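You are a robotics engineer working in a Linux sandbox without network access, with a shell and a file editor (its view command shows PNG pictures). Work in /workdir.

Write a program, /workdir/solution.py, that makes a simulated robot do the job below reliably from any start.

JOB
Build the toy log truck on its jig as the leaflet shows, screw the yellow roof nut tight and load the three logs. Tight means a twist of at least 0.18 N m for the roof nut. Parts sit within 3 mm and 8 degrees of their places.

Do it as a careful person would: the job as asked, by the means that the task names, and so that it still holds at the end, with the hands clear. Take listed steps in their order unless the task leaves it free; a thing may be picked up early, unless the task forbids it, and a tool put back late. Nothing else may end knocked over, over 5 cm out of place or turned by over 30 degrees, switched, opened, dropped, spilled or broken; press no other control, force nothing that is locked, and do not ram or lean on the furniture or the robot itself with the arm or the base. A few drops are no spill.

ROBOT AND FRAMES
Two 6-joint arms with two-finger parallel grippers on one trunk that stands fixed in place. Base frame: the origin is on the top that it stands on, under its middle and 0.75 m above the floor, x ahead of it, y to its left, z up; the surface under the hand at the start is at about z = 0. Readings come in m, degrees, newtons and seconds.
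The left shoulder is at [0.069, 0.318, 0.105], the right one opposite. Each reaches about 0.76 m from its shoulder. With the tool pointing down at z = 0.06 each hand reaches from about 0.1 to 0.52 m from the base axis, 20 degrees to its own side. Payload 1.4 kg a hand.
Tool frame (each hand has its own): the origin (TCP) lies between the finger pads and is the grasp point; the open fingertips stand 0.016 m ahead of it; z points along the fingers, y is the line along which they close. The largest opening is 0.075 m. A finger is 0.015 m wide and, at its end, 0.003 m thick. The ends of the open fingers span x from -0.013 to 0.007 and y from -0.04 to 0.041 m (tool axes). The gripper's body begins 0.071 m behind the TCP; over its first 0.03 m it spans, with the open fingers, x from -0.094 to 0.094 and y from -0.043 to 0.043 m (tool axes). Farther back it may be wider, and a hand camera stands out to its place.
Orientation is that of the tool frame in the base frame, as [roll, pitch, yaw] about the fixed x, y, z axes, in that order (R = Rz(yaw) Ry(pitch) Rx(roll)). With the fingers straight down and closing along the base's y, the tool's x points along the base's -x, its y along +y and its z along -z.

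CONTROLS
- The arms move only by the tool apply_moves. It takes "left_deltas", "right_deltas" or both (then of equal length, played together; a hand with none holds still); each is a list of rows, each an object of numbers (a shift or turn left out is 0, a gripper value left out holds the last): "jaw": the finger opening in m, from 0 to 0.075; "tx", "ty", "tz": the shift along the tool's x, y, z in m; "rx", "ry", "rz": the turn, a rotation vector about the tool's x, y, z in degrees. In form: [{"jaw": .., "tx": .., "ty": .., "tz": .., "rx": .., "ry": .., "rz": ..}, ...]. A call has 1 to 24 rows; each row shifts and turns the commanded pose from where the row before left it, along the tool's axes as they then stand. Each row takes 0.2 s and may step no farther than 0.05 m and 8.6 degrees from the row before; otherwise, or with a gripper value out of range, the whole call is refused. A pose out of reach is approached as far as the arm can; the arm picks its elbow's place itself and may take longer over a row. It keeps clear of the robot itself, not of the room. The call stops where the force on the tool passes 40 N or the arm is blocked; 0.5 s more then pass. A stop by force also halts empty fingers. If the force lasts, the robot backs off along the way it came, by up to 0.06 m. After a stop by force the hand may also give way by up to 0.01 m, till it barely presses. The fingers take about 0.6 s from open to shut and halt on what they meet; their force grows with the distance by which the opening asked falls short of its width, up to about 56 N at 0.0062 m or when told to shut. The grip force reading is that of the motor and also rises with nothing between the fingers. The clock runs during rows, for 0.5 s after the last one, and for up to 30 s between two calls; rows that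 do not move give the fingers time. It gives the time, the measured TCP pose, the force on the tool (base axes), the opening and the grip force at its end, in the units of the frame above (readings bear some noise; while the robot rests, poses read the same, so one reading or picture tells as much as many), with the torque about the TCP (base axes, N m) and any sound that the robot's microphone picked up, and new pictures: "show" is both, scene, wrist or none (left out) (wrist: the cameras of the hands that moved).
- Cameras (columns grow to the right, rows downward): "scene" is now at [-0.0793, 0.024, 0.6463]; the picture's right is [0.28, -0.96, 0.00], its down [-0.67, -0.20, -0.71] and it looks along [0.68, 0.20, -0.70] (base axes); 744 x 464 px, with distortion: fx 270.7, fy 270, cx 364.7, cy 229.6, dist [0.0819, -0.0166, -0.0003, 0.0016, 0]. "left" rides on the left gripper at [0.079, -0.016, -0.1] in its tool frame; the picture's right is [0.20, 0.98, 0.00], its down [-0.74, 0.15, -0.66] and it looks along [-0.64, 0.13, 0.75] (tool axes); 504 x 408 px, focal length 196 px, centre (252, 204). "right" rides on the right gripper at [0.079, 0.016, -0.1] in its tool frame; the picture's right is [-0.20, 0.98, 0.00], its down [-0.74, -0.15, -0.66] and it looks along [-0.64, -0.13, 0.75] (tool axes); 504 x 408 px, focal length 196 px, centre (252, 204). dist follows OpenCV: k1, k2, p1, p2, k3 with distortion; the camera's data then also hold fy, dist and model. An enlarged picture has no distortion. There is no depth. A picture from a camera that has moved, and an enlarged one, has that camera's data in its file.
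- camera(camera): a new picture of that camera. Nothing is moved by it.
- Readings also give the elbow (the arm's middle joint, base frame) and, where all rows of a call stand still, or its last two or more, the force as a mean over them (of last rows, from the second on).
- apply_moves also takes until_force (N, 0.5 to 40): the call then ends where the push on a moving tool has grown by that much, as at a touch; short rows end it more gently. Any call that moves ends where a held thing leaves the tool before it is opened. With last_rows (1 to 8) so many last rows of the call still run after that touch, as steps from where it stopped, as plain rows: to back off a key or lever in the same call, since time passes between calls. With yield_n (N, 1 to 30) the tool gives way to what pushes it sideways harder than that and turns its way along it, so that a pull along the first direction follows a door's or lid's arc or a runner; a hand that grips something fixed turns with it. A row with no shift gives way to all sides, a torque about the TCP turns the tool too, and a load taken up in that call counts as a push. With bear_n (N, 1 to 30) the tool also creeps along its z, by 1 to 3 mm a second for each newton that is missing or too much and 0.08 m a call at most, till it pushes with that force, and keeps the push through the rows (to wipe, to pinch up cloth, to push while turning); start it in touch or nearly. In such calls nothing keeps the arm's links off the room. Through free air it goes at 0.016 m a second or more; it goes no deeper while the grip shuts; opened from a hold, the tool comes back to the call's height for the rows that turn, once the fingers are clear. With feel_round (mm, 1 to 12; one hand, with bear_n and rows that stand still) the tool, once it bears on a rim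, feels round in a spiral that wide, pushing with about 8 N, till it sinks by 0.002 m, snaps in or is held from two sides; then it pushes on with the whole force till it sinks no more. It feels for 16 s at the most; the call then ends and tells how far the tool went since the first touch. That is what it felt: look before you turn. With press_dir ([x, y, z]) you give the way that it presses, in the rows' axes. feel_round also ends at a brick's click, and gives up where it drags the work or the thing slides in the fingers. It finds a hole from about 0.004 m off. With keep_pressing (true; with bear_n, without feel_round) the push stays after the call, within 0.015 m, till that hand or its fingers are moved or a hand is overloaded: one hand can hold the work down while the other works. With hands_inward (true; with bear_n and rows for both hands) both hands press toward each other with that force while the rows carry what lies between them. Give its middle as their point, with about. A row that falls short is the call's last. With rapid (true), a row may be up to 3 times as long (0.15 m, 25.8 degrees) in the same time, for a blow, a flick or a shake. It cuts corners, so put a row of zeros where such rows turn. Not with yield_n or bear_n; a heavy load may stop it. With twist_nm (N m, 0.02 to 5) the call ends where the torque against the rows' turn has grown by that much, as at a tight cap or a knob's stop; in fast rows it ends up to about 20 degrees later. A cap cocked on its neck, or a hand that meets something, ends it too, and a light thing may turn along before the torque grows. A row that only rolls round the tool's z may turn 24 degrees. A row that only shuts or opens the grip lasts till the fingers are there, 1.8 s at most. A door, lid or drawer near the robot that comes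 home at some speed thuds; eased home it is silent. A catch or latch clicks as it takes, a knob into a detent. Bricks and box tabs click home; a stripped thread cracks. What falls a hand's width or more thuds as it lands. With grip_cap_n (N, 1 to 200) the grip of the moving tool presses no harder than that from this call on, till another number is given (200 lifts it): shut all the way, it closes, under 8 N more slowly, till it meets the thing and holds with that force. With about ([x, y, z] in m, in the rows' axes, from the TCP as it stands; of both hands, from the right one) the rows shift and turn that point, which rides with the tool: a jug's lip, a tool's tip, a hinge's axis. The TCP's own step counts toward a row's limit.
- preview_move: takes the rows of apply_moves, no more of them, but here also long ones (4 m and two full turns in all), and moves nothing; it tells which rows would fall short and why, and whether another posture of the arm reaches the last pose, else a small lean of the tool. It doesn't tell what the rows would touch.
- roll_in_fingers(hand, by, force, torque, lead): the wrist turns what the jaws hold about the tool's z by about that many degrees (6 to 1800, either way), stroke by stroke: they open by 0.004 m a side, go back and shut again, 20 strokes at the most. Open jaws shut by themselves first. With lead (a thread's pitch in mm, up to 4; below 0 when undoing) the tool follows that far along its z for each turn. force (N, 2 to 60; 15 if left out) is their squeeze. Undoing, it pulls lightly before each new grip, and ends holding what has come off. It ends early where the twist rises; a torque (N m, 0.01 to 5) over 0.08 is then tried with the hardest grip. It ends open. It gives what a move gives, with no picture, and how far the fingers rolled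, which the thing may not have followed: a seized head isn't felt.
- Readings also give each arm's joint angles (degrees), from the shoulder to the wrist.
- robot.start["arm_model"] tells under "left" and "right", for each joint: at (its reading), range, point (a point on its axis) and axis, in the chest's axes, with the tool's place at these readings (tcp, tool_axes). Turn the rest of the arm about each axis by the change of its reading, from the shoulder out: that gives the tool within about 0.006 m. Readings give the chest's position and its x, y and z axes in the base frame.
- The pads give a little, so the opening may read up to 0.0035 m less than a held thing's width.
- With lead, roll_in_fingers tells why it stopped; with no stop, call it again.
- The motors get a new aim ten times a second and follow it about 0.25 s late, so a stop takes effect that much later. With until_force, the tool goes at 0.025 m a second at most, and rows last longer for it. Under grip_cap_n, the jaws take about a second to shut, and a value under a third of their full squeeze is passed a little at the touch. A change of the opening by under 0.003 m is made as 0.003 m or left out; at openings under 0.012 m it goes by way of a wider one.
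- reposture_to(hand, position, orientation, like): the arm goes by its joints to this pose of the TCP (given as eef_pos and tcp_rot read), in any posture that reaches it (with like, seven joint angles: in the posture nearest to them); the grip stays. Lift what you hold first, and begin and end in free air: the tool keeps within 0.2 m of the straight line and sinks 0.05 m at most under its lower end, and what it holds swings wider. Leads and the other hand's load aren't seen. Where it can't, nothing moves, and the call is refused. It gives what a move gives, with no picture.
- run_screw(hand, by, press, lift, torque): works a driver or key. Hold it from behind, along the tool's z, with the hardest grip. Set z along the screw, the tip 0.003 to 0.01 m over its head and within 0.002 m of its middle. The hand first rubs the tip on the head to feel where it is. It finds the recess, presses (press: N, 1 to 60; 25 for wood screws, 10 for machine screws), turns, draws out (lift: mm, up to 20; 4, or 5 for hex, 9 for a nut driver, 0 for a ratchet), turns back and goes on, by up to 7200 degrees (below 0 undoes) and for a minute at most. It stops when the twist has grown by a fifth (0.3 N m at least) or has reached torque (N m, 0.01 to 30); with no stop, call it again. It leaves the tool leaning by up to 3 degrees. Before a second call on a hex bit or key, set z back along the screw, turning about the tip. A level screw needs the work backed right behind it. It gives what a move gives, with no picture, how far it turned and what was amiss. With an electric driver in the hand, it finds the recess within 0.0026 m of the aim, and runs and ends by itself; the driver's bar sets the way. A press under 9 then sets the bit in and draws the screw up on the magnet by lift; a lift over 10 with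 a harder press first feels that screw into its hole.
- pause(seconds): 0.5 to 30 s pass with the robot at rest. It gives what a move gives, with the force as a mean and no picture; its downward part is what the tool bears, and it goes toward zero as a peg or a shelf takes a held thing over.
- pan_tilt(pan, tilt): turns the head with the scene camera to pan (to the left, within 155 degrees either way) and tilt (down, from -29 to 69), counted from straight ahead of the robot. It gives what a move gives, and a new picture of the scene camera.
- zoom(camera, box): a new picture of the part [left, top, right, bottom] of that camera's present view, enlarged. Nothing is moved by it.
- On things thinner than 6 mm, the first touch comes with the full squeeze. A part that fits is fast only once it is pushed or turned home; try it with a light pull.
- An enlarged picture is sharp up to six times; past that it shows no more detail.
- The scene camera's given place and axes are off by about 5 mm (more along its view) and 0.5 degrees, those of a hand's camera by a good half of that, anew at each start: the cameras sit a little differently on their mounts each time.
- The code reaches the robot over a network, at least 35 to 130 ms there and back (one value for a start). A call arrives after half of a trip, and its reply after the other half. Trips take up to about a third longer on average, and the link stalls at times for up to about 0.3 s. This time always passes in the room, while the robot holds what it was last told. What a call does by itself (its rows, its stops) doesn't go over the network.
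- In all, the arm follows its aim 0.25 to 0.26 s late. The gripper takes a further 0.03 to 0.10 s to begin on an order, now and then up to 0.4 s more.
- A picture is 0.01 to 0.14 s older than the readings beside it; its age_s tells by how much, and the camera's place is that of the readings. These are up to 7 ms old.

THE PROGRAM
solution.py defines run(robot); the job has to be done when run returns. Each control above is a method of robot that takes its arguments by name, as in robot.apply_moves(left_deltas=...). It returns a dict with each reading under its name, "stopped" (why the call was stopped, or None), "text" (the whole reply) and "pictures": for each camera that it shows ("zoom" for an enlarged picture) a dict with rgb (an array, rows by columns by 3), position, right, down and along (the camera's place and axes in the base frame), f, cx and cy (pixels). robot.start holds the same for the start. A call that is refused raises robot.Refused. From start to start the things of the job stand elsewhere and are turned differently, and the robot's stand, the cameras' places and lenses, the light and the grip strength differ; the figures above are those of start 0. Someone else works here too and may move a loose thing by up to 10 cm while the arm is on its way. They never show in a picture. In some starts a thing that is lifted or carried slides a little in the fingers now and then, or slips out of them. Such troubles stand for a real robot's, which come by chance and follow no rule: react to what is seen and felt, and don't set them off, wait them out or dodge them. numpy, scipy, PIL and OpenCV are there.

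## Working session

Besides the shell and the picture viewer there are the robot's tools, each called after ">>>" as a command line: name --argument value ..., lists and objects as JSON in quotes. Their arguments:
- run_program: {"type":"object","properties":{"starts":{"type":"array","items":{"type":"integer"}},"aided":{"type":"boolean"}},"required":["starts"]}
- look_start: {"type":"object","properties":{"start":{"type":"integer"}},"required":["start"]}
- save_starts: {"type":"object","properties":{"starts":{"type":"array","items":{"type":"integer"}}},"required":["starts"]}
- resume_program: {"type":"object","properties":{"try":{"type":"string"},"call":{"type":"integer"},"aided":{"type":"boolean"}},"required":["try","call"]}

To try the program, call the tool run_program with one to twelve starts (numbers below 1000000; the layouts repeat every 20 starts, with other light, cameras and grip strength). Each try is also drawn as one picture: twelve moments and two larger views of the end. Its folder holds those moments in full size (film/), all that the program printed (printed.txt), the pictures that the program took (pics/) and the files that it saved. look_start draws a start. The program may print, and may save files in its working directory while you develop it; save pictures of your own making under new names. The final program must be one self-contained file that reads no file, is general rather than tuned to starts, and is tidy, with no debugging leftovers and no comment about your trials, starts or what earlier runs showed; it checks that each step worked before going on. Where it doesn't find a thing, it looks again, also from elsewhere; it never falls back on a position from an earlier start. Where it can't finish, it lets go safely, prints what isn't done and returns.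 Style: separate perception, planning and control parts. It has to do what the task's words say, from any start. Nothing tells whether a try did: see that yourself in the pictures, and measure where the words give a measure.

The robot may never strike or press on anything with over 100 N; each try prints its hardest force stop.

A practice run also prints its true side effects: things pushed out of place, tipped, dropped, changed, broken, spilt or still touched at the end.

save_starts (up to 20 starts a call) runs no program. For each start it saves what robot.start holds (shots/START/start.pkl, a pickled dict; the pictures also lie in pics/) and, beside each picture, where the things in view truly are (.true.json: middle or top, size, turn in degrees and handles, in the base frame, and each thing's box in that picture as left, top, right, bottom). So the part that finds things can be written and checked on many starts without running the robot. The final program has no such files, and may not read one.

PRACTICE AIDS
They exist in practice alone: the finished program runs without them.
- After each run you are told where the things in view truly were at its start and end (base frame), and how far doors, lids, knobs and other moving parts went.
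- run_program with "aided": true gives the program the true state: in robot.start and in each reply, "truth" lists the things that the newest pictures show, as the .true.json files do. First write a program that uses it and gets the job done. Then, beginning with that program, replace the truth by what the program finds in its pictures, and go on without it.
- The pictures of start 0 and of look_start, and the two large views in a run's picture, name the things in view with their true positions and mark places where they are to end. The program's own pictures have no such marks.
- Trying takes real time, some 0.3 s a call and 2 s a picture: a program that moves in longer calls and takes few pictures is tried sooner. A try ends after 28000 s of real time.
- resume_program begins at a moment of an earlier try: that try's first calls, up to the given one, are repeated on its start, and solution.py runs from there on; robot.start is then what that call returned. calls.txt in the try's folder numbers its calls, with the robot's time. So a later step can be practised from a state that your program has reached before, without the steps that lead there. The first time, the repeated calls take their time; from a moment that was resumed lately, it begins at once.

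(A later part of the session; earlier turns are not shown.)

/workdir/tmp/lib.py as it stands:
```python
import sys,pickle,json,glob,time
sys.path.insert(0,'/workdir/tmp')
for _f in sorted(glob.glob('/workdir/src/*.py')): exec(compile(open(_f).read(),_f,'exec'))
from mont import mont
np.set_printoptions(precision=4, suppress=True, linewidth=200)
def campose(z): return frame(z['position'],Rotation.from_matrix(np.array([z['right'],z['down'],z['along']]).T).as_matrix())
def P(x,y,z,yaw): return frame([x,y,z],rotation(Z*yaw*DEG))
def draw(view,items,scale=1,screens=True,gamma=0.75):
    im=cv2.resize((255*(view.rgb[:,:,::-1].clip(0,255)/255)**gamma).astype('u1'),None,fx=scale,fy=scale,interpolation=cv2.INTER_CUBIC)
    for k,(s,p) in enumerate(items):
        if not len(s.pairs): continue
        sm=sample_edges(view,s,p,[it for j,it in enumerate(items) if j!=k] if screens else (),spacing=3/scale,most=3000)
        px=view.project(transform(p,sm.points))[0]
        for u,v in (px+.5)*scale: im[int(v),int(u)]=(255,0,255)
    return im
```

```bash
cd /workdir && cat src/i_planner.py src/j_arm.py
```

```text
# ======================================================================================================
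# Planning: grasps, and ways for the hand
# ======================================================================================================

LIFT = 40 * MM
TAKING_ROOM, TURNING_ROOM, LEAVING_ROOM = 7.5 * MM, 4.5 * MM, 3.0 * MM
GRIP_DEPTHS = {2.0: 0.0, 6.0: 0.1, 9.0: 0.3, 11.0: 0.8, 12.5: 2.0, 14.0: 3.5}
JOINT_MARGIN = 4 * DEG


class Mishap(Exception):
    """A step did not work out."""


@dataclass(eq=False)
class Grasp:
    """The tool's pose in the frame of the thing that it holds, and the point between the pads."""
    tool: np.ndarray
    point: np.ndarray
    width: float
    cost: float

    def opening(self, room):
        return round(float(np.clip(self.width + 2 * room, 0.014, 0.075)), 3)

    def turned(self, symmetry):
        return Grasp(symmetry @ self.tool, transform(symmetry, self.point), self.width, self.cost)

    def slid(self, thing):
        """The grasp as it is now that the held thing has slid and turned between the pads."""
        planned = inverse(self.tool)
        step = difference(thing.kind.twin(thing.pose, planned), planned) * (1, 0, 1, 0, 1, 0)
        return Grasp(inverse(nudged(planned, step)), self.point, self.width, 0.0)


@lru_cache(maxsize=None)
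def grasps_of(kind):
    grasps, angles = [], np.arange(0, 360, 10 if len(kind.symmetries) >= ROUND else 3) * DEG
    for grip, sign, (depth, cost) in itertools.product(kind.grips, (-1, 1), GRIP_DEPTHS.items()):
        closing, point = sign * grip.closing, np.multiply(grip.point, MM)
        ways = [rotation(closing * angle) @ np.roll(closing, 1) for angle in angles]
        for along in ways if grip.along is None else [grip.along]:
            axes = np.column_stack([cross(closing, along), closing, along])
            tool = frame(point + axes @ (grip.inset, 0, -depth) * MM, axes)
            grasps.append(Grasp(tool, point, grip.width * MM, grip.cost + cost))
    return grasps


@lru_cache(maxsize=None)
def fits_between_pads(kind, grasp):
    return gap(hand_shape(round(grasp.width + 1.5 * MM, 4)), grasp.tool, [(kind.shape, np.eye(4))], MM) > 0


class Station:
    """A pose at which a thing is taken or left, with the cost of each grasp there in each of the thing's symmetries.

    The costs begin as lower bounds, and take in collisions and sight only as the search comes to them.
    """

    def __init__(self, bench, thing, grasps, pose, room=TAKING_ROOM, lift=LIFT, most_lean=75 * DEG):
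        self.bench, self.thing, self.grasps, self.pose, self.room, self.lift = bench, thing, grasps, pose, room, lift
        tools = pose @ np.array(thing.kind.symmetries) @ np.array([grasp.tool for grasp in self.grasps])[:, None]
        lean = np.arccos(np.clip(-tools[..., 2, 2], -1, 1))
        possible = lean < most_lean
        tools, hand = tools[possible], hand_shape(self.grasps[0].opening(room))
        outermost = hand.points[ConvexHull(hand.points).vertices]
        level = min(bench.level(transform(pose, thing.shape.middle)), transform(pose, thing.shape.points)[:, 2].min())
        floor = (tools[:, 2, :3] @ outermost.T).min(1) + tools[:, 2, 3] - level
        joints, lifted = (bench.hand.joints_for(raised(tools, height)) for height in (0, 0.75 * lift))
        margin = np.minimum(bench.kinematics.margin(joints), bench.kinematics.margin(lifted))
        costs = ((lean[possible] / 0.6) ** 2 + (joints[:, 5] / 3) ** 2
                 + np.maximum(1.5 - margin / (10 * DEG), 0) + np.maximum(1 - floor / (3 * MM), 0))
        for count, failed in enumerate(bench.shunned):
            apart = np.sum((tools - failed)[:, :3, 3] ** 2, 1) / 0.02 ** 2 + np.sum((tools - failed)[:, :3, :3] ** 2, (1, 2)) / 0.4
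            costs += (0.7 + 0.3 * count) * np.exp(-apart)
        self.costs = np.full(lean.shape, np.inf, np.float32)
        self.costs[possible] = np.where((margin > JOINT_MARGIN) & (floor > 0), costs, np.inf)
        self.costs += np.float32([[grasp.cost / 2] for grasp in self.grasps])
        self.checked = np.zeros(lean.shape, bool)
        self.least, self.doubt = self.costs.min(1), 0.0

    def prefer_long_strokes(self):
        """For a round thing that is to be turned: a grasp costs more for each turn of it nearby that is out of reach."""
        barred = sum(np.isinf(np.roll(self.costs, steps, 1)) for steps in range(-7, 8))
        self.costs += np.where(barred > 4, np.inf, 0.25 * barred)
        self.least = self.costs.min(1)

    def best(self, index):
        return self.grasps[index].turned(self.thing.kind.symmetries[self.costs[index].argmin()])

    def confirm(self, index):
        """Whether a grasp's least cost was final. If not it is worked out, and the hope for the others sinks a little."""
        entry = index, self.costs[index].argmin()
        if self.checked[entry]:
            return True
        self.checked[entry] = True
        if fits_between_pads(self.thing.kind, self.grasps[index]):
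            self.costs[entry] += self.surroundings_cost(self.best(index)) - self.doubt
        else:
            self.costs[index] = np.inf
        if np.isfinite(self.costs[entry]):
            self.doubt += 0.015
            self.costs[~self.checked] += 0.015
        self.least = self.costs.min(1)
        return False

    def surroundings_cost(self, grasp):
        """What a grasp loses by passing close to other things, and by their hiding the thing from the hand camera."""
        bench, shape, hand = self.bench, self.thing.shape, hand_shape(grasp.opening(self.room))
        tool, bodies, room = self.pose @ grasp.tool, bench.obstacles(self.thing), 8 * MM
        for height in np.linspace(0, self.lift, 3 + int(self.lift / 0.04)):
            pose = raised(tool, height)
            room = gap(hand, pose, bodies + bench.own_limbs(pose), room)
            if room < 1.2 * MM or gap(hand, pose, [(shape, self.pose), *bench.ground()], MM) < 0:
                return np.inf
        if not self.clears_own_arm(hand, pose):
            return np.inf
        points, eye = transform(self.pose, shape.probes[::3]), transform(tool, bench.mount[:3, 3])
        hidden = np.any([other.hides(transform(inverse(pose), points), transform(inverse(pose), eye))
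                         for other, pose in bodies], 0)
        return (1 - room / (8 * MM)) * 2 + hidden.mean() * 2

    def clears_own_arm(self, hand, pose):
        """Whether the hand can rise straight up from a pose until it is well away from the arm's foot."""
        for height in np.arange(0, 0.1, 0.008):
            room = gap(hand, raised(pose, height), self.bench.own_limbs(raised(pose, height)), 0.025)
            if not 1.2 * MM < room < 0.025:
                break
        return room > 1.2 * MM


class InHand:
    """Stands for the station of a thing that is already held, by the first of the grasps."""

    def __init__(self, grasps):
        self.grasps, self.least, self.room = grasps, np.r_[0, np.full(len(grasps) - 1, np.inf)], 0.0

    def best(self, index):
        return self.grasps[index]

    def confirm(self, _):
        return True


@dataclass
class Transfer:
    """How a thing is taken, and the hand's pose where it is left: on its seat, or on the mat to be taken anew."""
    grasp: Grasp
    hand: np.ndarray
    destination: np.ndarray
    direct: bool
    room: float = 0.0

    @classmethod
    def of(cls, take, leave, index, direct):
        return cls(take.best(index), leave.pose @ leave.best(index).tool, leave.pose, direct, take.room)


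def cheapest_chain(start, layers, goal):
    """The cheapest hops from start to goal through one (leave, take, cost) of each layer: (take, leave, grasp index)."""
    while True:
        holding, choices = goal.least, []
        for layer in reversed(layers):
            onward = np.array([take.least for _, take, _ in layer]) + holding
            totals = np.array([leave.least + cost for leave, _, cost in layer]) + onward.min(1)[:, None]
            choices.insert(0, (totals.argmin(0), onward.argmin(1)))
            holding = totals.min(0)
        take, index, hops = start, (start.least + holding).argmin(), []
        if not np.isfinite(start.least[index] + holding[index]):
            return None
        for layer, (stop_for, grasp_after) in zip(layers, choices):
            hops.append((take, layer[stop_for[index]][0], index))
            take, index = layer[stop_for[index]][1], grasp_after[stop_for[index]]
        hops.append((take, goal, index))
        if all([station.confirm(index) for take, leave, index in hops for station in (take, leave)]):
            return hops


class Planner:
    def __init__(self, bench):
        self.bench, self.kinematics = bench, bench.kinematics

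    def seat_station(self, thing, seat, grasps):
        station = Station(self.bench, thing, grasps, raised(self.bench.seat_pose(seat), seat.drop * MM), LEAVING_ROOM,
                          (seat.gates[0] - seat.drop + 10) * MM, (15 if seat.screwed else 75) * DEG)
        if seat.screwed:
            station.prefer_long_strokes()
        return station

    def taking_station(self, thing, grasps):
        """Where a loose thing is hemmed in, the fingers come with less room."""
        for room in (TAKING_ROOM, LEAVING_ROOM):
            station = Station(self.bench, thing, grasps, thing.world(), room)
            if cheapest_chain(station, [], station):
                return station
        raise Mishap(f"the {thing.kind.name} cannot be gripped where it is")

    def transfer(self, thing, seat, held_by=None):
        """The next hop that brings a thing to its seat, by way of up to two stops on the mat if need be."""
        grasps = ([held_by] if held_by else []) + grasps_of(thing.kind)
        start = InHand(grasps) if held_by else self.taking_station(thing, grasps)
        goal = self.seat_station(thing, seat, grasps)
        hops = cheapest_chain(start, [], goal)
        if hops is None:
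            stops = self.stops(thing, grasps)
            hops = stops and (cheapest_chain(start, [stops], goal) or cheapest_chain(start, [stops, stops], goal))
        if not hops:
            raise Mishap(f"no way is found to bring the {seat.name} from where it is to its place")
        return Transfer.of(*hops[0], direct=len(hops) == 1)

    def grip_in_place(self, thing, seat):
        """How the hand can hold a thing that is on its seat."""
        station = self.seat_station(thing, seat, grasps_of(thing.kind))
        hops = cheapest_chain(station, [], station)
        if hops is None:
            raise Mishap(f"the {seat.name} cannot be gripped in its place")
        return Transfer.of(*hops[0], direct=True)

    def setting_down(self, thing, grasp):
        """A way to be rid of a held thing at a free spot: in a steady rest if there is one, else as it hangs."""
        stops = self.stops(thing, [grasp])
        hops = stops and cheapest_chain(InHand([grasp]), [stops], InHand([grasp]))
        if hops:
            return Transfer.of(*hops[0], direct=False)
        spot, hand, base = self.free_spot(thing), self.bench.hand.pose, self.kinematics.base
        hand = turned_about(hand, base, Z * angle_about(Z, thing.middle() - base, spot - base))
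        middle = transform(hand @ thing.pose, thing.shape.middle)
        hand = shifted(hand, np.r_[spot[:2] - middle[:2], spot[2] - self.lowest(hand)])
        return Transfer(grasp, hand, hand @ thing.pose, False)

    def free_spot(self, thing):
        """The place on the mat with the most room round it, within easy reach."""
        bench = self.bench
        x, y = (np.arange(-size / 2 + 50, size / 2 - 49, 20) * MM for size in MAT_SIZE)
        spots = transform(bench.one(MAT).pose, [(*spot, MAT_TOP * MM) for spot in itertools.product(x, y)])
        points = np.vstack([transform(pose, shape.probes[::5]) for shape, pose in bench.obstacles(thing) + bench.chocks])
        room = np.linalg.norm(spots[:, None, :2] - points[:, :2], axis=2).min(1)
        reach = np.linalg.norm((spots - self.kinematics.base)[:, :2], axis=1)
        return spots[np.argmax(np.minimum(room, thing.shape.radius + 0.09) - 0.5 * np.maximum(np.abs(reach - 0.32) - 0.04, 0))]

    def stops(self, thing, grasps):
        """(leave, take, cost) for each steady way to put a thing down at a free spot."""
        bench, shape, spot, stops = self.bench, thing.shape, self.free_spot(thing), []
        for rest in (rest for rest in thing.kind.rests if rest.period or rest.forgives):
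            for yaw in np.arange(0, max(rest.period, 1), 30) * DEG:
                pose = rest.pose(0, 0, spot[2], yaw)
                pose = shifted(pose, (spot - transform(pose, shape.middle)) * (1, 1, 0))
                if gap(shape, pose, bench.obstacles(thing)) < 12 * MM:
                    continue
                take = Station(bench, thing, grasps, pose)
                stops.append((take, take, 0.0))
                for way in np.arange(0, 360, 90 if rest.period else 30) * DEG if rest.forgives else ():
                    leaning = nudged(pose, np.r_[0, 0, 0, rotation(Z * (yaw + way)) @ X * rest.forgives * DEG])
                    leaning = raised(leaning, spot[2] - transform(leaning, shape.points)[:, 2].min())
                    stops.append((Station(bench, thing, grasps, leaning), take, 1.0))
        return stops

    def reachable(self, poses, margin=DEG):
        return self.kinematics.margin(self.bench.hand.joints_for(np.asarray(poses))) > margin

    def leaned(self, pose, pivot, margin):
        """The pose turned about a point as far as the joints need to keep a margin; mostly the fingers lean outward."""
        hand, spare = self.bench.hand, margin + DEG / 2
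        joints = hand.joints_for(pose)
        axes, relief = self.kinematics.screws(joints)[1], np.clip(joints, *(self.kinematics.limits + (spare, -spare)).T) - joints
        pose, leans = turned_about(pose, pivot, relief[4:] @ axes[4:]), np.r_[0:9, 9:60:3] * DEG
        poses = np.array([turned_about(pose, pivot, -axes[3] * lean) for lean in leans])
        return poses[np.argmax(np.minimum(self.kinematics.margin(hand.joints_for(poses)), margin) - leans / 100)]

    def lifted(self, pose, height):
        """The pose at a height, unless it is higher already."""
        pose = raised(pose, max(height - pose[2, 3], 0))
        return self.leaned(pose, pose[:3, 3], JOINT_MARGIN)

    def line(self, start, end):
        step = difference(end, start)
        count = int(np.linalg.norm(step[:3]) / 0.012 + np.linalg.norm(step[3:]) / (6 * DEG)) + 1
        return [nudged(start, step * share) for share in np.arange(1, count + 1) / count]

    def swing(self, start, end):
        """Poses along which all joints turn evenly."""
        first, last = self.bench.hand.joints_for(start), self.bench.hand.joints_for(end)
        count = int(np.abs(last - first) @ (0.35, 0.3, 0.3, 0.1, 0.1, 0.12) / 0.014) + 1
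        return [self.bench.hand.pose_at(first + (last - first) * share) for share in np.arange(1, count + 1) / count]

    def room(self, pose, limit):
        """The room round the hand and what it holds."""
        bench, held = self.bench, self.bench.held()
        bodies = bench.obstacles(held) + bench.own_limbs(pose) + bench.ground()
        limit = gap(hand_shape(round(bench.opening, 3)), pose, bodies, limit)
        return limit if held is None else gap(held.shape, pose @ held.pose, bodies, limit)

    def lowest(self, pose):
        """The height of the lowest point of the hand and what it holds."""
        held = self.bench.held()
        bodies = [(hand_shape(0.075), pose)] + ([] if held is None else [(held.shape, pose @ held.pose)])
        return min(transform(body_pose, shape.points)[:, 2].min() for shape, body_pose in bodies)

    def stroke(self, pose, point):
        """How far the hand can turn from a pose about the upright through a point: (clockwise, anticlockwise)."""
        limits = []
        for way in (-1, 1):
            angles = way * np.arange(0, 120, 4) * DEG
            poses = np.array([turned_about(raised(pose, 2 * MM), point, Z * angle) for angle in angles])
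            limits.append(angles[max(np.cumprod(self.reachable(poses, JOINT_MARGIN)).sum() - 1, 0)])
        return limits

    def way_up(self, rise):
        start = self.bench.hand.pose
        return [self.lifted(start, start[2, 3] + height) for height in np.linspace(0, rise, 5)[1:]]

    def route(self, goal):
        """Poses that lead the hand to a goal: up, across and down. It crosses above things that it may not know of."""
        start = self.bench.hand.pose
        step = difference(goal, start)
        if np.linalg.norm(step[:2]) < 10 * MM and np.linalg.norm(step[3:]) < 12 * DEG:
            return self.line(start, goal)
        unknown = 0.085 if self.bench.one(CHASSIS) else 0.15
        first_room, last_room = (self.room(pose, 0.012) - 1.5 * MM for pose in (start, goal))
        for wanted, height in itertools.product((0.018, 0.009, 0.003, 0.0), np.arange(0.1, 0.32, 0.015)):
            first, last = self.lifted(start, height), self.lifted(goal, height)
            up, down = self.line(start, first), self.line(last, goal)
            if min(self.lowest(first), self.lowest(last)) > unknown and self.reachable([first, last, *down]).all():
                across = self.swing(first, last)
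                legs = (down, min(last_room, wanted)), (up, min(first_room, wanted)), (across, max(wanted, 0.003))
                if all(self.room(pose, need) >= need for poses, need in legs for pose in poses):
                    return up + across + down
        raise Mishap("the hand has no free way")


# ======================================================================================================
# Control: the working arm
# ======================================================================================================

class Arm:
    """Brings the true hand to poses. `aim` is the commanded pose, which the soft joints trail by droop and friction."""
    FRICTION = 0.17 * DEG

    def __init__(self, robot, bench):
        self.robot, self.bench, self.hand, self.kinematics = robot, bench, bench.hand, bench.kinematics
        self.reply, self.aim, self.droop = robot.start, tool_reading(robot.start), np.zeros(6)

    def _note(self, reply):
        self.reply, self.bench.opening = reply, reply["left_width"]
        self.bench.belief.move_hand(self.hand, tool_reading(reply))

    def _rows(self, aims, smooth):
        """Rows that pass through the aims; if `smooth`, those that one row can span are skipped."""
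        def span(aim):
            length, angle = distance(aim, last)
            return max(length / 0.035, angle / (8.4 * DEG))

        rows, last = [], self.aim
        for aim, following in zip(aims, [*aims[1:], None]):
            if smooth and following is not None and span(following) < 1:
                continue
            count = int(span(aim)) + 1
            step = difference(aim, last) / count
            for _ in range(count):
                local = step.reshape(2, 3) @ last[:3, :3]
                rows.append(dict(zip(("tx", "ty", "tz", "rx", "ry", "rz"), np.r_[local[0], local[1] / DEG].tolist())))
                last = nudged(last, step)
        return rows + [{}]

    def _play(self, joint_aims, smooth, **options):
        """Commands the joints through a series of angles. Any stop but one by a twist that was asked for is a mishap."""
        if self.kinematics.margin(joint_aims).min() < -5 * DEG:
            raise Mishap("a pose is out of reach")
        aims = [self.kinematics.forward(joints) for joints in joint_aims]
        rows = self._rows(aims, smooth)
        for first in range(0, len(rows), 24):
            self._note(self.robot.apply_moves(left_deltas=rows[first:first + 24], **options))
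            if self.reply["stopped"] or "out of reach" in self.reply["text"]:
                self.aim = tool_reading(self.reply)
                reason = self.reply["stopped"] or "out of reach"
                if "torque" in reason:
                    return
                if "left the tool" in reason and self.bench.held():
                    self.bench.held().missed = True
                raise Mishap(f"the arm was stopped ({reason})")
        self.aim = aims[-1]

    def follow(self, poses, free=True, smooth=True, **options):
        """Moves through true hand poses in one go, learning the droop if in free air: the step still missing."""
        joints = np.array([self.hand.joints, *(self.hand.joints_for(pose) for pose in poses)])
        aims = joints[1:] + self.droop
        aims[-1] += self.FRICTION * np.tanh((joints[-1] - joints[-2]) / (0.2 * DEG))
        self._play(aims, smooth, **options)
        if free:
            if np.abs(joints[-1] - self.hand.joints).max() > 6 * DEG:
                self.aim = tool_reading(self.reply)
                raise Mishap("the arm did not get where it was sent")
            trust = min(0.25 + np.abs(joints[-1] - joints[0]).max() / (30 * DEG), 0.75)
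            self.droop += trust * np.clip(joints[-1] - self.hand.joints, -DEG / 2, DEG / 2)
        return difference(poses[-1], self.hand.pose)

    def settle(self, pose, tolerance=0.8 * MM, tries=3):
        """Corrects in free air until the hand is at a pose."""
        for _ in range(tries):
            length, angle = distance(pose, self.hand.pose)
            if length < tolerance and angle < 0.5 * DEG:
                break
            self.follow([pose])

    def lower(self, pose, stride, give):
        """Comes straight down onto a pose in strides, till the hand stays back by more than `give`: the lag."""
        drop, lag = self.hand.pose[2, 3] - pose[2, 3], 0.0
        for height in np.linspace(drop, 0, max(int(drop / stride), 0) + 2)[1:]:
            lag = -self.follow([raised(pose, height)], free=False)[2]
            if lag > give:
                return lag + height
        return lag

    def wiggle(self, pose, sway):
        """Gets in line over a pose and comes down onto it while circling and twisting, which eases a part into its hole."""
        poses, start = [], difference(self.hand.pose, pose)
        for share in np.linspace(0, 1, 24)[1:]:
            phase, size = 6 * np.pi * share, sway * min(1, 5 * share ** 2 + share, 6 * (1 - share))
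            circling = np.array([np.cos(phase), np.sin(phase), 0, 0, 0, 8 * np.sin(phase * 2 / 3)])
            left = np.maximum(1 - share / np.array([0.15, 0.15, 0.75, 0.15, 0.15, 0.15]), 0)
            poses.append(nudged(pose, start * left + size * circling))
        self.follow(poses, free=False, smooth=False)

    def ease(self, pose):
        """Stops pressing: commands a pose at the height that the hand has."""
        self.follow([raised(pose, self.hand.pose[2, 3] - pose[2, 3])], free=False)

    def twist(self):
        """The torque with which the hand turns clockwise, seen from above."""
        return self.reply["left_moment"][2]

    def jaw(self, opening):
        if opening == 0 or abs(opening - self.bench.opening) > 2 * MM:
            self._note(self.robot.apply_moves(left_deltas=[{"jaw": float(opening)}]))
```

```bash
cd /workdir && cat src/g_belief.py src/h_eyes.py
```

```text
# ======================================================================================================
# Perception: one Kalman filter over the cameras, the arm's errors and the poses of all things
# ======================================================================================================

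class Node:
    """An uncertain pose in its parent's frame, or in the base frame if it has no parent."""

    def __init__(self, pose, parent=None):
        self.pose, self.parent, self.span = pose, parent, None

    def world(self):
        return self.pose if self.parent is None else self.parent.world() @ self.pose

    def twists(self):
        """What each of the node's unknowns does to its pose, as a step about the base's origin."""
        axes = np.eye(3) if self.parent is None else self.parent.world()[:3, :3]
        return carry(-self.world()[:3, 3]) @ block_diag(axes, axes)

    def correct(self, step):
        self.pose = nudged(self.pose, step)


class Thing(Node):
    def __init__(self, kind, pose, parent=None):
        super().__init__(pose, parent)
        self.kind, self.shape, self.missed = kind, kind.shape, False

    def middle(self):
        return transform(self.world(), self.shape.middle)

    def surroundings(self, margin=8 * MM):
        return transform(self.world(), corners(self.shape.middle, np.ptp(self.shape.points, axis=0) / 2 + margin))


class Hand(Node):
    """The true tool pose.

    The arm's stand is somewhat off its place, and each joint is off its reading by a fixed offset, by sag and by
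    some wandering play.
    """
    STAND = spread((14, 6, 4), (0.3, 0.8, 0.1))
    OFFSET, SAG = np.array([1.0, 1.0, 1.5, 3.5, 3.0, 3.0]) * DEG, np.full(6, 4 * DEG)
    PLAY = np.array([0.35, 0.3, 0.3, 0.4, 0.4, 0.4]) * DEG

    def __init__(self, kinematics, reading):
        super().__init__(reading)
        self.kinematics, self.joints = kinematics, kinematics.inverse(reading)
        self.stand, self.errors = Node(np.eye(4)), np.zeros(18)

    def effect(self, joints):
        points, axes = self.kinematics.screws(joints)
        weight = transform(self.kinematics.forward(joints), (-0.03, 0, -0.1))
        return np.hstack([np.eye(6), np.diag(np.sum(axes * np.cross(weight - points, -Z), 1)), np.eye(6)])

    def true_joints(self, joints):
        return joints + self.effect(joints) @ self.errors

    def twists(self):
        points, axes = self.kinematics.screws(self.true_joints(self.joints))
        points, axes = transform(self.stand.pose, points), axes @ self.stand.pose[:3, :3].T
        return np.hstack([self.stand.twists(), np.vstack([np.cross(points, axes).T, axes.T]) @ self.effect(self.joints)])

    def correct(self, step):
        self.stand.correct(step[:6])
        self.errors += step[6:]
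        self.pose = self.pose_at(self.joints)

    def pose_at(self, joints):
        """Where the tool truly is when the joints read so."""
        return self.stand.pose @ self.kinematics.forward(self.true_joints(joints))

    def joints_for(self, poses):
        """What the joints must read for the tool to truly be at a pose, or at a stack of poses."""
        joints = self.kinematics.inverse(inverse(self.stand.pose) @ poses)
        return joints - self.effect(joints if joints.ndim == 1 else self.joints) @ self.errors

    def limbs(self, pose):
        """The (shape, pose) of the arm's limbs, from the foot out, with the tool at a pose."""
        links = self.kinematics.links(self.kinematics.inverse(inverse(self.stand.pose) @ pose))
        return [(shape, self.stand.pose @ link) for shape, link in zip(self.kinematics.limbs, links)]


class Belief:
    def __init__(self):
        self.nodes, self.covariance = [], np.zeros((0, 0))

    def add(self, node, covariance):
        node.span = slice(len(self.covariance), len(self.covariance) + len(covariance))
        self.nodes.append(node)
        self.covariance = block_diag(self.covariance, covariance)
        return node

    def reset(self, node, pose, parent, covariance):
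        node.pose, node.parent = pose, parent
        self.covariance[node.span, :] = self.covariance[:, node.span] = 0
        self.covariance[node.span, node.span] = covariance

    def loosen(self, node, covariance):
        self.covariance[node.span, node.span] += covariance

    def shake(self, hand, angle):
        """Allows for the joints' giving way under a load."""
        play = slice(hand.span.stop - 6, hand.span.stop)
        self.covariance[play, play] += np.eye(6) * angle ** 2

    def move_hand(self, hand, reading):
        """Takes a new reading; the farther the joints went, the less of their play is still known."""
        joints = hand.kinematics.inverse(reading)
        moved = np.abs(joints - hand.joints)
        kept = np.exp(-moved / (6 * DEG) - moved.sum() / (60 * DEG) - 0.005)
        play = slice(hand.span.stop - 6, hand.span.stop)
        self.covariance[play, :] *= kept[:, None]
        self.covariance[:, play] *= kept
        self.covariance[play, play] += np.diag(hand.PLAY ** 2 * (1 - kept ** 2))
        hand.joints = joints
        hand.correct(np.r_[np.zeros(18), (kept - 1) * hand.errors[12:]])

    def rates(self, node, viewer):
        """How the unknowns move a node as it is seen from another."""
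        rates = np.zeros((6, len(self.covariance)))
        for sign, link in ((1, node), (-1, viewer)):
            while link is not None:
                rates[:, link.span] += sign * link.twists()
                link = link.parent
        return carry(node.world()[:3, 3]) @ rates

    def expect(self, node, viewer):
        rates = self.rates(node, viewer)
        return Fit(node.world(), rates @ self.covariance @ rates.T + spread(0.01, 0.01))

    def absorb(self, node, viewer, fit):
        """Takes in a fit that was made with expect(node, viewer) as its prior."""
        rates, prior = self.rates(node, viewer), self.expect(node, viewer)
        gain = self.covariance @ rates.T @ np.linalg.inv(prior.spread)
        viewpoint = viewer.world()
        for _ in range(2):
            step = gain @ difference(fit.pose, viewpoint @ inverse(viewer.world()) @ node.world())
            for other in self.nodes:
                other.correct(step[other.span])
        self.covariance -= gain @ (prior.spread - fit.spread) @ gain.T
        self.covariance = (self.covariance + self.covariance.T) / 2


def tool_reading(reply, side="left"):
    return frame(reply[f"{side}_eef_pos"], Rotation.from_euler("xyz", reply[f"{side}_tcp_rot"], degrees=True).as_matrix())


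def camera_reading(picture):
    axes = np.column_stack([picture["right"], picture["down"], picture["along"]])
    return frame(picture["position"], Rotation.from_matrix(axes).as_matrix())


class Bench:
    """All that is known: the working hand, the cameras, and the things found so far.

    The hand camera sees a held thing with the same error each time: `semblance` is where it seems to be.
    """

    def __init__(self, start):
        chest = frame(start["chest position"], np.transpose(start["chest axes"]))
        self.kinematics = Kinematics(start["arm_model"]["left"], chest)
        self.idle_hand = hand_shape(0.075), tool_reading(start, "right")
        self.mount = inverse(tool_reading(start)) @ camera_reading(start["pictures"]["left"])
        self.belief = Belief()
        self.hand = self.belief.add(Hand(self.kinematics, tool_reading(start)),
                                    block_diag(Hand.STAND, np.diag(np.r_[Hand.OFFSET, Hand.SAG, Hand.PLAY] ** 2)))
        self.cameras = {"left": self.belief.add(Node(self.mount, self.hand), spread(3, 0.35)),
                        "scene": self.belief.add(Node(camera_reading(start["pictures"]["scene"])), spread(5, 0.5))}
        self.semblance = self.belief.add(Node(np.eye(4)), spread(0, 0))
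        self.opening = start["left_width"]
        self.things, self.shunned, self.chocks = [], [], []

    def add(self, kind, pose, covariance, parent=None):
        self.things.append(self.belief.add(Thing(kind, pose, parent), covariance))
        return self.things[-1]

    def put_in_hand(self, thing, pose, covariance):
        """Takes a thing to be held at a pose in the tool frame; the covariance is that of a step about the TCP."""
        self.belief.reset(thing, pose, self.hand, carry(pose[:3, 3]) @ covariance @ carry(pose[:3, 3]).T)
        eye = transform(inverse(pose), self.mount[:3, 3])
        self.belief.reset(self.semblance, np.eye(4), thing, model_error(thing.shape.probes, eye, 0.12 * MM, np.zeros(3)))

    def forget(self, thing):
        self.things.remove(thing)

    def all(self, kind):
        return [thing for thing in self.things if thing.kind is kind]

    def one(self, kind):
        return next(iter(self.all(kind)), None)

    def lacks(self, kind):
        return len(self.all(kind)) < kind.count

    def loose(self, kind):
        return [thing for thing in self.all(kind) if thing.parent is None]

    def held(self):
        return next((thing for thing in self.things if thing.parent is self.hand), None)

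    def bodies(self, *without):
        return [(thing.shape, thing.world()) for thing in self.things if thing not in without]

    def obstacles(self, without):
        return self.bodies(without, self.one(MAT)) + [self.idle_hand, (TRUNK, np.eye(4))]

    def ground(self):
        return [(TABLE, np.eye(4))] + [(mat.shape, mat.pose) for mat in self.all(MAT)]

    def own_limbs(self, hand_pose):
        """The working arm's foot and upper arm, with the hand at a pose."""
        return self.hand.limbs(hand_pose)[:2]

    def seat_pose(self, seat):
        return self.one(seat.base).world() @ seat.pose

    def robot_screens(self, camera):
        """The robot's own parts that can come into a camera's view."""
        hand = hand_shape(round(self.opening, 3), camera == "scene"), self.hand.pose
        return [hand, *self.hand.limbs(self.hand.pose)] if camera == "scene" else [hand]

    def level(self, point):
        """The height of the mat or the table under a thing's middle; one at the mat's very edge is on the mat."""
        local = transform(inverse(self.one(MAT).pose), point)
        return MAT_TOP * MM if np.all(np.abs(local[:2]) < np.array(MAT_SIZE) * MM / 2 + 6 * MM) else 0.0


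# ======================================================================================================
# Perception: taking pictures and keeping the bench up to date with them
# ======================================================================================================

CONFIRMED, CONVINCING = 0.42, 0.65
SLIPPED = spread((4, 0.6, 4), (1.5, 7, 1.5))
PUSHED = spread((4, 4, 2), (1.5, 1.5, 4))


class Eyes:
    def __init__(self, robot, bench):
        self.robot, self.bench, self.belief = robot, bench, bench.belief
        self.lenses = {camera: robot.start["pictures"][camera] for camera in bench.cameras}
        self.mat_colours = {}

    def zoom_box(self, camera, points):
        """The part of the camera's whole picture that holds the points."""
        lens = self.lenses[camera]
        size = np.array(lens["rgb"].shape[1::-1])
        if points is None:
            return [0, 0, *size.tolist()]
        local = transform(inverse(self.bench.cameras[camera].world()), points)
        local[:, 2] = np.maximum(local[:, 2], 0.6 * np.linalg.norm(local[:, :2], axis=1))
        matrix = np.array([[lens["f"], 0, lens["cx"]], [0, lens.get("fy", lens["f"]), lens["cy"]], [0, 0, 1]])
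        pixels = cv2.projectPoints(local, np.zeros(3), np.zeros(3), matrix, np.float64(lens.get("dist", np.zeros(5))))[0]
        low, high = np.clip(pixels.min((0, 1)), 0, size), np.clip(pixels.max((0, 1)), 0, size)
        half = size / 2 * np.clip(((high - low) / size).max(), 1 / 6 if camera == "scene" else 1 / 3.5, 1)
        middle = np.clip((low + high) / 2, half, size - half)
        return [int(value) for value in np.r_[middle - half, middle + half]]

    def picture(self, camera, points=None):
        """A new view in balanced colours, enlarged to the points if any are given."""
        bench = self.bench
        picture = self.robot.zoom(camera=camera, box=self.zoom_box(camera, points))["pictures"]["zoom"]
        if camera == "left":
            self.belief.move_hand(bench.hand, camera_reading(picture) @ inverse(bench.mount))
        view, mat = View.of(picture, bench.cameras[camera].world(), camera), bench.one(MAT)
        colour = mat and mat_colour(view, mat.pose, self.screens(camera, mat))
        if colour is not None:
            self.mat_colours[camera] = colour
        return view.balanced(self.mat_colours.get(camera, MAT_COLOUR))

    def screens(self, camera, thing=None):
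        return self.bench.bodies(thing, self.bench.one(MAT)) + self.bench.robot_screens(camera)

    def aim_head(self, point):
        scene = self.bench.cameras["scene"]
        sight = point - scene.pose[:3, 3]
        tilt = np.clip(np.arctan2(-sight[2], np.hypot(*sight[:2])) / DEG, -29, 69)
        picture = self.robot.pan_tilt(pan=float(np.arctan2(sight[1], sight[0]) / DEG), tilt=float(tilt))["pictures"]["scene"]
        pose = camera_reading(picture) @ inverse(camera_reading(self.lenses["scene"])) @ scene.pose
        self.lenses["scene"] = picture
        self.belief.reset(scene, pose, None, spread(5, 0.5))

    def sight(self, view, thing):
        """Measures a thing in a view."""
        viewer = self.bench.cameras[view.camera]
        seen = self.bench.semblance if thing.parent is viewer.parent is self.bench.hand else thing
        view.pose = viewer.world()
        fit = align(view, thing.shape, self.belief.expect(seen, viewer), self.screens(view.camera, thing))
        if fit.support > CONFIRMED:
            self.belief.absorb(seen, viewer, fit)
            thing.missed = False
        elif fit.count > 40 and fit.support < 0.25:
            thing.missed = True
        view.pose = viewer.world()
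        return fit

    def watch(self, thing, views, *others):
        """Measures a loose or held thing, which may have jumped, in views that were taken together: its fits."""
        bench, held = self.bench, thing.parent is self.bench.hand
        fits = [self.study(view, [*others, thing], 5 if len(views) == 1 else 3)[thing] for view in views]
        for view in views:
            view.pose = bench.cameras[view.camera].world()
        axes = block_diag(*[bench.hand.pose[:3, :3]] * 2) @ carry(thing.pose[:3, 3])
        prior = self.belief.expect(thing, bench.cameras[views[0].camera])
        prior.spread += axes @ SLIPPED @ axes.T if held else PUSHED
        pose = better_pose(thing.shape, prior, [(view, self.screens(view.camera, thing)) for view in views])
        if pose is None:
            return fits
        if held:
            bench.put_in_hand(thing, inverse(bench.hand.pose) @ pose, SLIPPED / 9)
        else:
            self.belief.reset(thing, pose, None, PUSHED / 4)
        return [self.sight(view, thing) for view in views]

    def locate_hand(self, view):
        """Fits all resting things as one body, since one alone could be taken for its like: whether they were found."""
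        bench, belief, whole = self.bench, self.belief, Shape()
        mat, viewer, held = bench.one(MAT), bench.cameras["left"], bench.held()
        for thing in bench.things:
            if thing is not held and thing.kind not in (JIG, LEAFLET):
                whole.include(thing.shape, inverse(mat.pose) @ thing.world())
        screens = bench.robot_screens("left") + ([(held.shape, held.world())] if held else [])
        before = belief.covariance.copy()
        for doubt in (0, 1.5 * DEG, 3 * DEG):
            belief.shake(bench.hand, doubt)
            prior = belief.expect(mat, viewer)
            fit = align(view, whole, prior, screens)
            if fit.support > CONFIRMED:
                fit.spread = np.linalg.inv(np.linalg.inv(prior.spread) + np.linalg.inv(fit.spread + spread(2, 0.4)))
                belief.absorb(mat, viewer, fit)
                view.pose = viewer.world()
                return True
        belief.covariance = before
        return False

    def look(self, camera, points=None, watched=(), landmarks=5):
        return self.study(self.picture(camera, points), watched, landmarks)

    def take_bearings(self):
        """Finds where the hand truly is from a wide view of the bench: the view, or None if that fails."""
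        view = self.picture("left")
        if not self.locate_hand(view):
            return None
        self.study(view, landmarks=9)
        return view

    def study(self, view, watched=(), landmarks=5):
        """Measures the watched things and those that show the most edges, the plainest first: their fits."""
        prominence = {thing: len(sample_edges(view, thing.shape, thing.world(), self.screens(view.camera, thing), 12))
                      / (1 + 9 * (thing.kind is MAT))
                      for thing in self.bench.things if thing.kind not in (JIG, LEAFLET) and not thing.missed}
        others = sorted((thing for thing in prominence if prominence[thing] and thing not in watched), key=prominence.get)
        things = sorted([*others[::-1][:landmarks], *watched], key=lambda thing: -prominence.get(thing, 0))
        return {thing: self.sight(view, thing) for thing in things}

    def calibrate_mount(self):
        """Finds where the hand camera sits from the outline of the empty fingers."""
        bench, camera = self.bench, self.bench.cameras["left"]
        shape = finger_shape(bench.opening)
        view = self.picture("left", transform(bench.hand.pose, shape.points))
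        fit = align(view, shape, self.belief.expect(bench.hand, camera), ())
        if fit.support > CONFIRMED:
            self.belief.absorb(bench.hand, camera, fit)
        return fit.support > CONFIRMED

    def find_mat(self):
        """Finds the mat and turns the head to it."""
        for _ in range(2):
            found = find_mat(self.picture("scene"))
            if found is None:
                return False
            self.aim_head(found[0][:3, 3])
        self.mat_colours["scene"] = found[1]
        self.bench.add(MAT, found[0], spread((8, 8, 0.1), (0.02, 0.02, 1.5)))
        self.look("scene")
        return True

    def find_leaflet(self):
        """Looks for the leaflet behind the mat."""
        view, mat = self.picture("scene"), self.bench.one(MAT)
        places = [mat.pose @ frame((MAT_SIZE[0] * MM / 2 + 0.03, y, 0)) for y in np.arange(-0.4, 0.45, 0.1)]
        priors = [Fit(pose, spread((20, 35, 0.3), (0.2, 0.2, 2))) for pose in places]
        best = max((align(view, LEAFLET.shape, prior, self.screens("scene")) for prior in priors), key=lambda fit: fit.support)
        if best.support > CONFIRMED:
            self.bench.add(LEAFLET, best.pose, spread(3, 0.5))

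    def candidates(self, view, kind, any_way):
        """(score, fit, prior covariance) for each place in a view where a thing may lie: level, or in `any_way`."""
        bench, screens = self.bench, self.screens(view.camera)
        rim = Shape().solid(block(*np.outer(np.add(MAT_SIZE, 40), (-0.5, 0.5)), (0, 40)), "mat")
        zone = view.silhouette(rim.solids, bench.one(MAT).pose) | (view.camera == "left" or kind.paint not in ("wood", "pine"))

        def rated(fit, covariance, rarity):
            whole = view.contains(view.project(transform(fit.pose, kind.shape.points))[0]).mean()
            painted = min(paint_cover(view, kind, fit.pose) / 0.6, 1)
            near = 0.1 < np.linalg.norm((fit.pose[:3, 3] - bench.kinematics.base)[:2]) < 0.8
            return fit.support * near * whole * painted * fit.count / (fit.count + 3) - rarity, fit, covariance

        found, supports = [], bench.bodies() + bench.ground()[:1]
        for rest in kind.rests:
            fits = detect(view, kind, rest, bench.level, zone, screens)
            found += [rated(fit, RESTING, rest.rarity) for fit in fits]
            for fit in sorted(fits, key=lambda fit: -fit.support)[:2 * any_way]:
                found.append(rated(*propped_up(view, kind.shape, fit.pose, supports, screens), rest.rarity + 0.1))
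        return found

    def is_free(self, kind, pose):
        """Whether a thing at this pose would lie neither in the robot or another thing, nor in the place of its like."""
        bench, middle = self.bench, transform(pose, kind.shape.middle)
        others = [thing for thing in bench.things if thing.kind is not MAT and (kind, thing.kind) != (STAKE, RACK)]
        bodies = [(thing.shape, thing.world()) for thing in others] + bench.own_limbs(bench.hand.pose) + [bench.idle_hand]
        return (gap(kind.shape, pose, bodies) > -3 * MM
                and all(np.linalg.norm(thing.middle() - middle) > 7 * MM for thing in others if thing.kind is kind))

    def adopt(self, views, kind, least_score, any_way=False):
        """Adds the best-looking things of a kind to the bench, as far as some are missing."""
        bench, viewer = self.bench, self.bench.cameras[views[0].camera]
        found = [(*candidate, view) for view in views for candidate in self.candidates(view, kind, any_way)]
        for score, fit, covariance, view in sorted(found, key=lambda item: -item[0]):
            if score > least_score and bench.lacks(kind) and self.is_free(kind, fit.pose):
                thing = bench.add(kind, fit.pose, covariance)
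                if kind is CHASSIS:
                    bench.add(JIG, np.eye(4), spread(1, 0.5), thing)
                fit = refine(view, kind.shape, self.belief.expect(thing, viewer), fit.pose, self.screens(view.camera, thing))
                self.belief.absorb(thing, viewer, fit)

    def examine(self, camera, thing):
        """Looks closely at a loose thing: whether it lies as was thought, as far as it shows.

        It is turned round if it fits better so; if it fits poorly, a better fit nearby takes its place.
        """
        bench = self.bench
        view = self.picture(camera, thing.surroundings(15 * MM))
        fit, = self.watch(thing, [view])
        if fit.count < 30:
            return True
        turned_round = Fit(turned_about(thing.world(), thing.middle(), Z * np.pi), PUSHED)
        rival = align(view, thing.shape, turned_round, self.screens(camera, thing))
        if rival.count > 30 and rival.support > fit.support + 0.05:
            self.belief.reset(thing, rival.pose, None, PUSHED)
            fit = self.sight(view, thing)
        if fit.support > CONVINCING:
            return True
        bench.forget(thing)
        known = len(bench.things)
        self.adopt([view], thing.kind, max(fit.support + 0.05, CONFIRMED), any_way=True)
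        if len(bench.things) == known and fit.support > CONFIRMED:
            bench.things.append(thing)
        return thing in bench.things

    def survey(self, kinds, least_score=0.5):
        """Searches the mat and its surroundings, through the scene camera, for missing things of these kinds."""
        mat = self.bench.one(MAT)
        views = [self.picture("scene", transform(mat.pose, corners((0, y, 0.02), (0.23, 0.2, 0.02))))
                 for y in np.linspace(-0.33, 0.33, 4)]
        for view in views:
            self.study(view)
        for kind in kinds:
            for view in views:
                view.pose = self.bench.cameras["scene"].world()
            if self.bench.lacks(kind):
                self.adopt(views, kind, least_score)
```

```bash
cd /workdir && ls runs/039_start81/state_* | tr '\n' ' '; grep '=====' runs/039_start81/log.txt; python tmp/show.py 039_start96 3 0.8 296 297 300 301 303 304
```

```text
runs/039_start81/state_117.bin runs/039_start81/state_173.bin runs/039_start81/state_275.bin runs/039_start81/state_31.bin runs/039_start81/state_324.bin runs/039_start81/state_412.bin runs/039_start81/state_457.bin runs/039_start81/state_624.bin runs/039_start81/state_679.bin runs/039_start81/state_715.bin runs/039_start81/state_74.bin runs/039_start81/state_767.bin runs/039_start81/state_811.bin runs/039_start81/state_850.bin runs/039_start81/state_900.bin runs/039_start81/state_945.bin [  60.3 c31] ===== rear wheel set cpu 39 wall 220
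[ 102.4 c74] ===== middle wheel set cpu 52 wall 312
[ 146.9 c117] ===== front wheel set cpu 68 wall 425
[ 209.5 c173] ===== deck cpu 92 wall 571
[ 305.1 c275] ===== hood cpu 108 wall 737
[ 347.4 c324] ===== cab cpu 116 wall 811
[ 424.1 c412] ===== roof cpu 131 wall 961
[ 469.1 c457] ===== roof nut cpu 138 wall 1028
[ 748.9 c624] ===== exhaust stack cpu 154 wall 1647
[ 800.1 c679] ===== stake 1 cpu 166 wall 1748
[ 833.8 c715] ===== stake 2 cpu 172 wall 1806
[ 881.5 c767] ===== stake 3 cpu 179 wall 1892
[ 921.0 c811] ===== stake 4 cpu 186 wall 1959
[ 957.4 c850] ===== log 1 cpu 191 wall 2015
[1008.4 c900] ===== log 2 cpu 202 wall 2109
[1057.3 c945] ===== log 3 cpu 213 wall 2181
```

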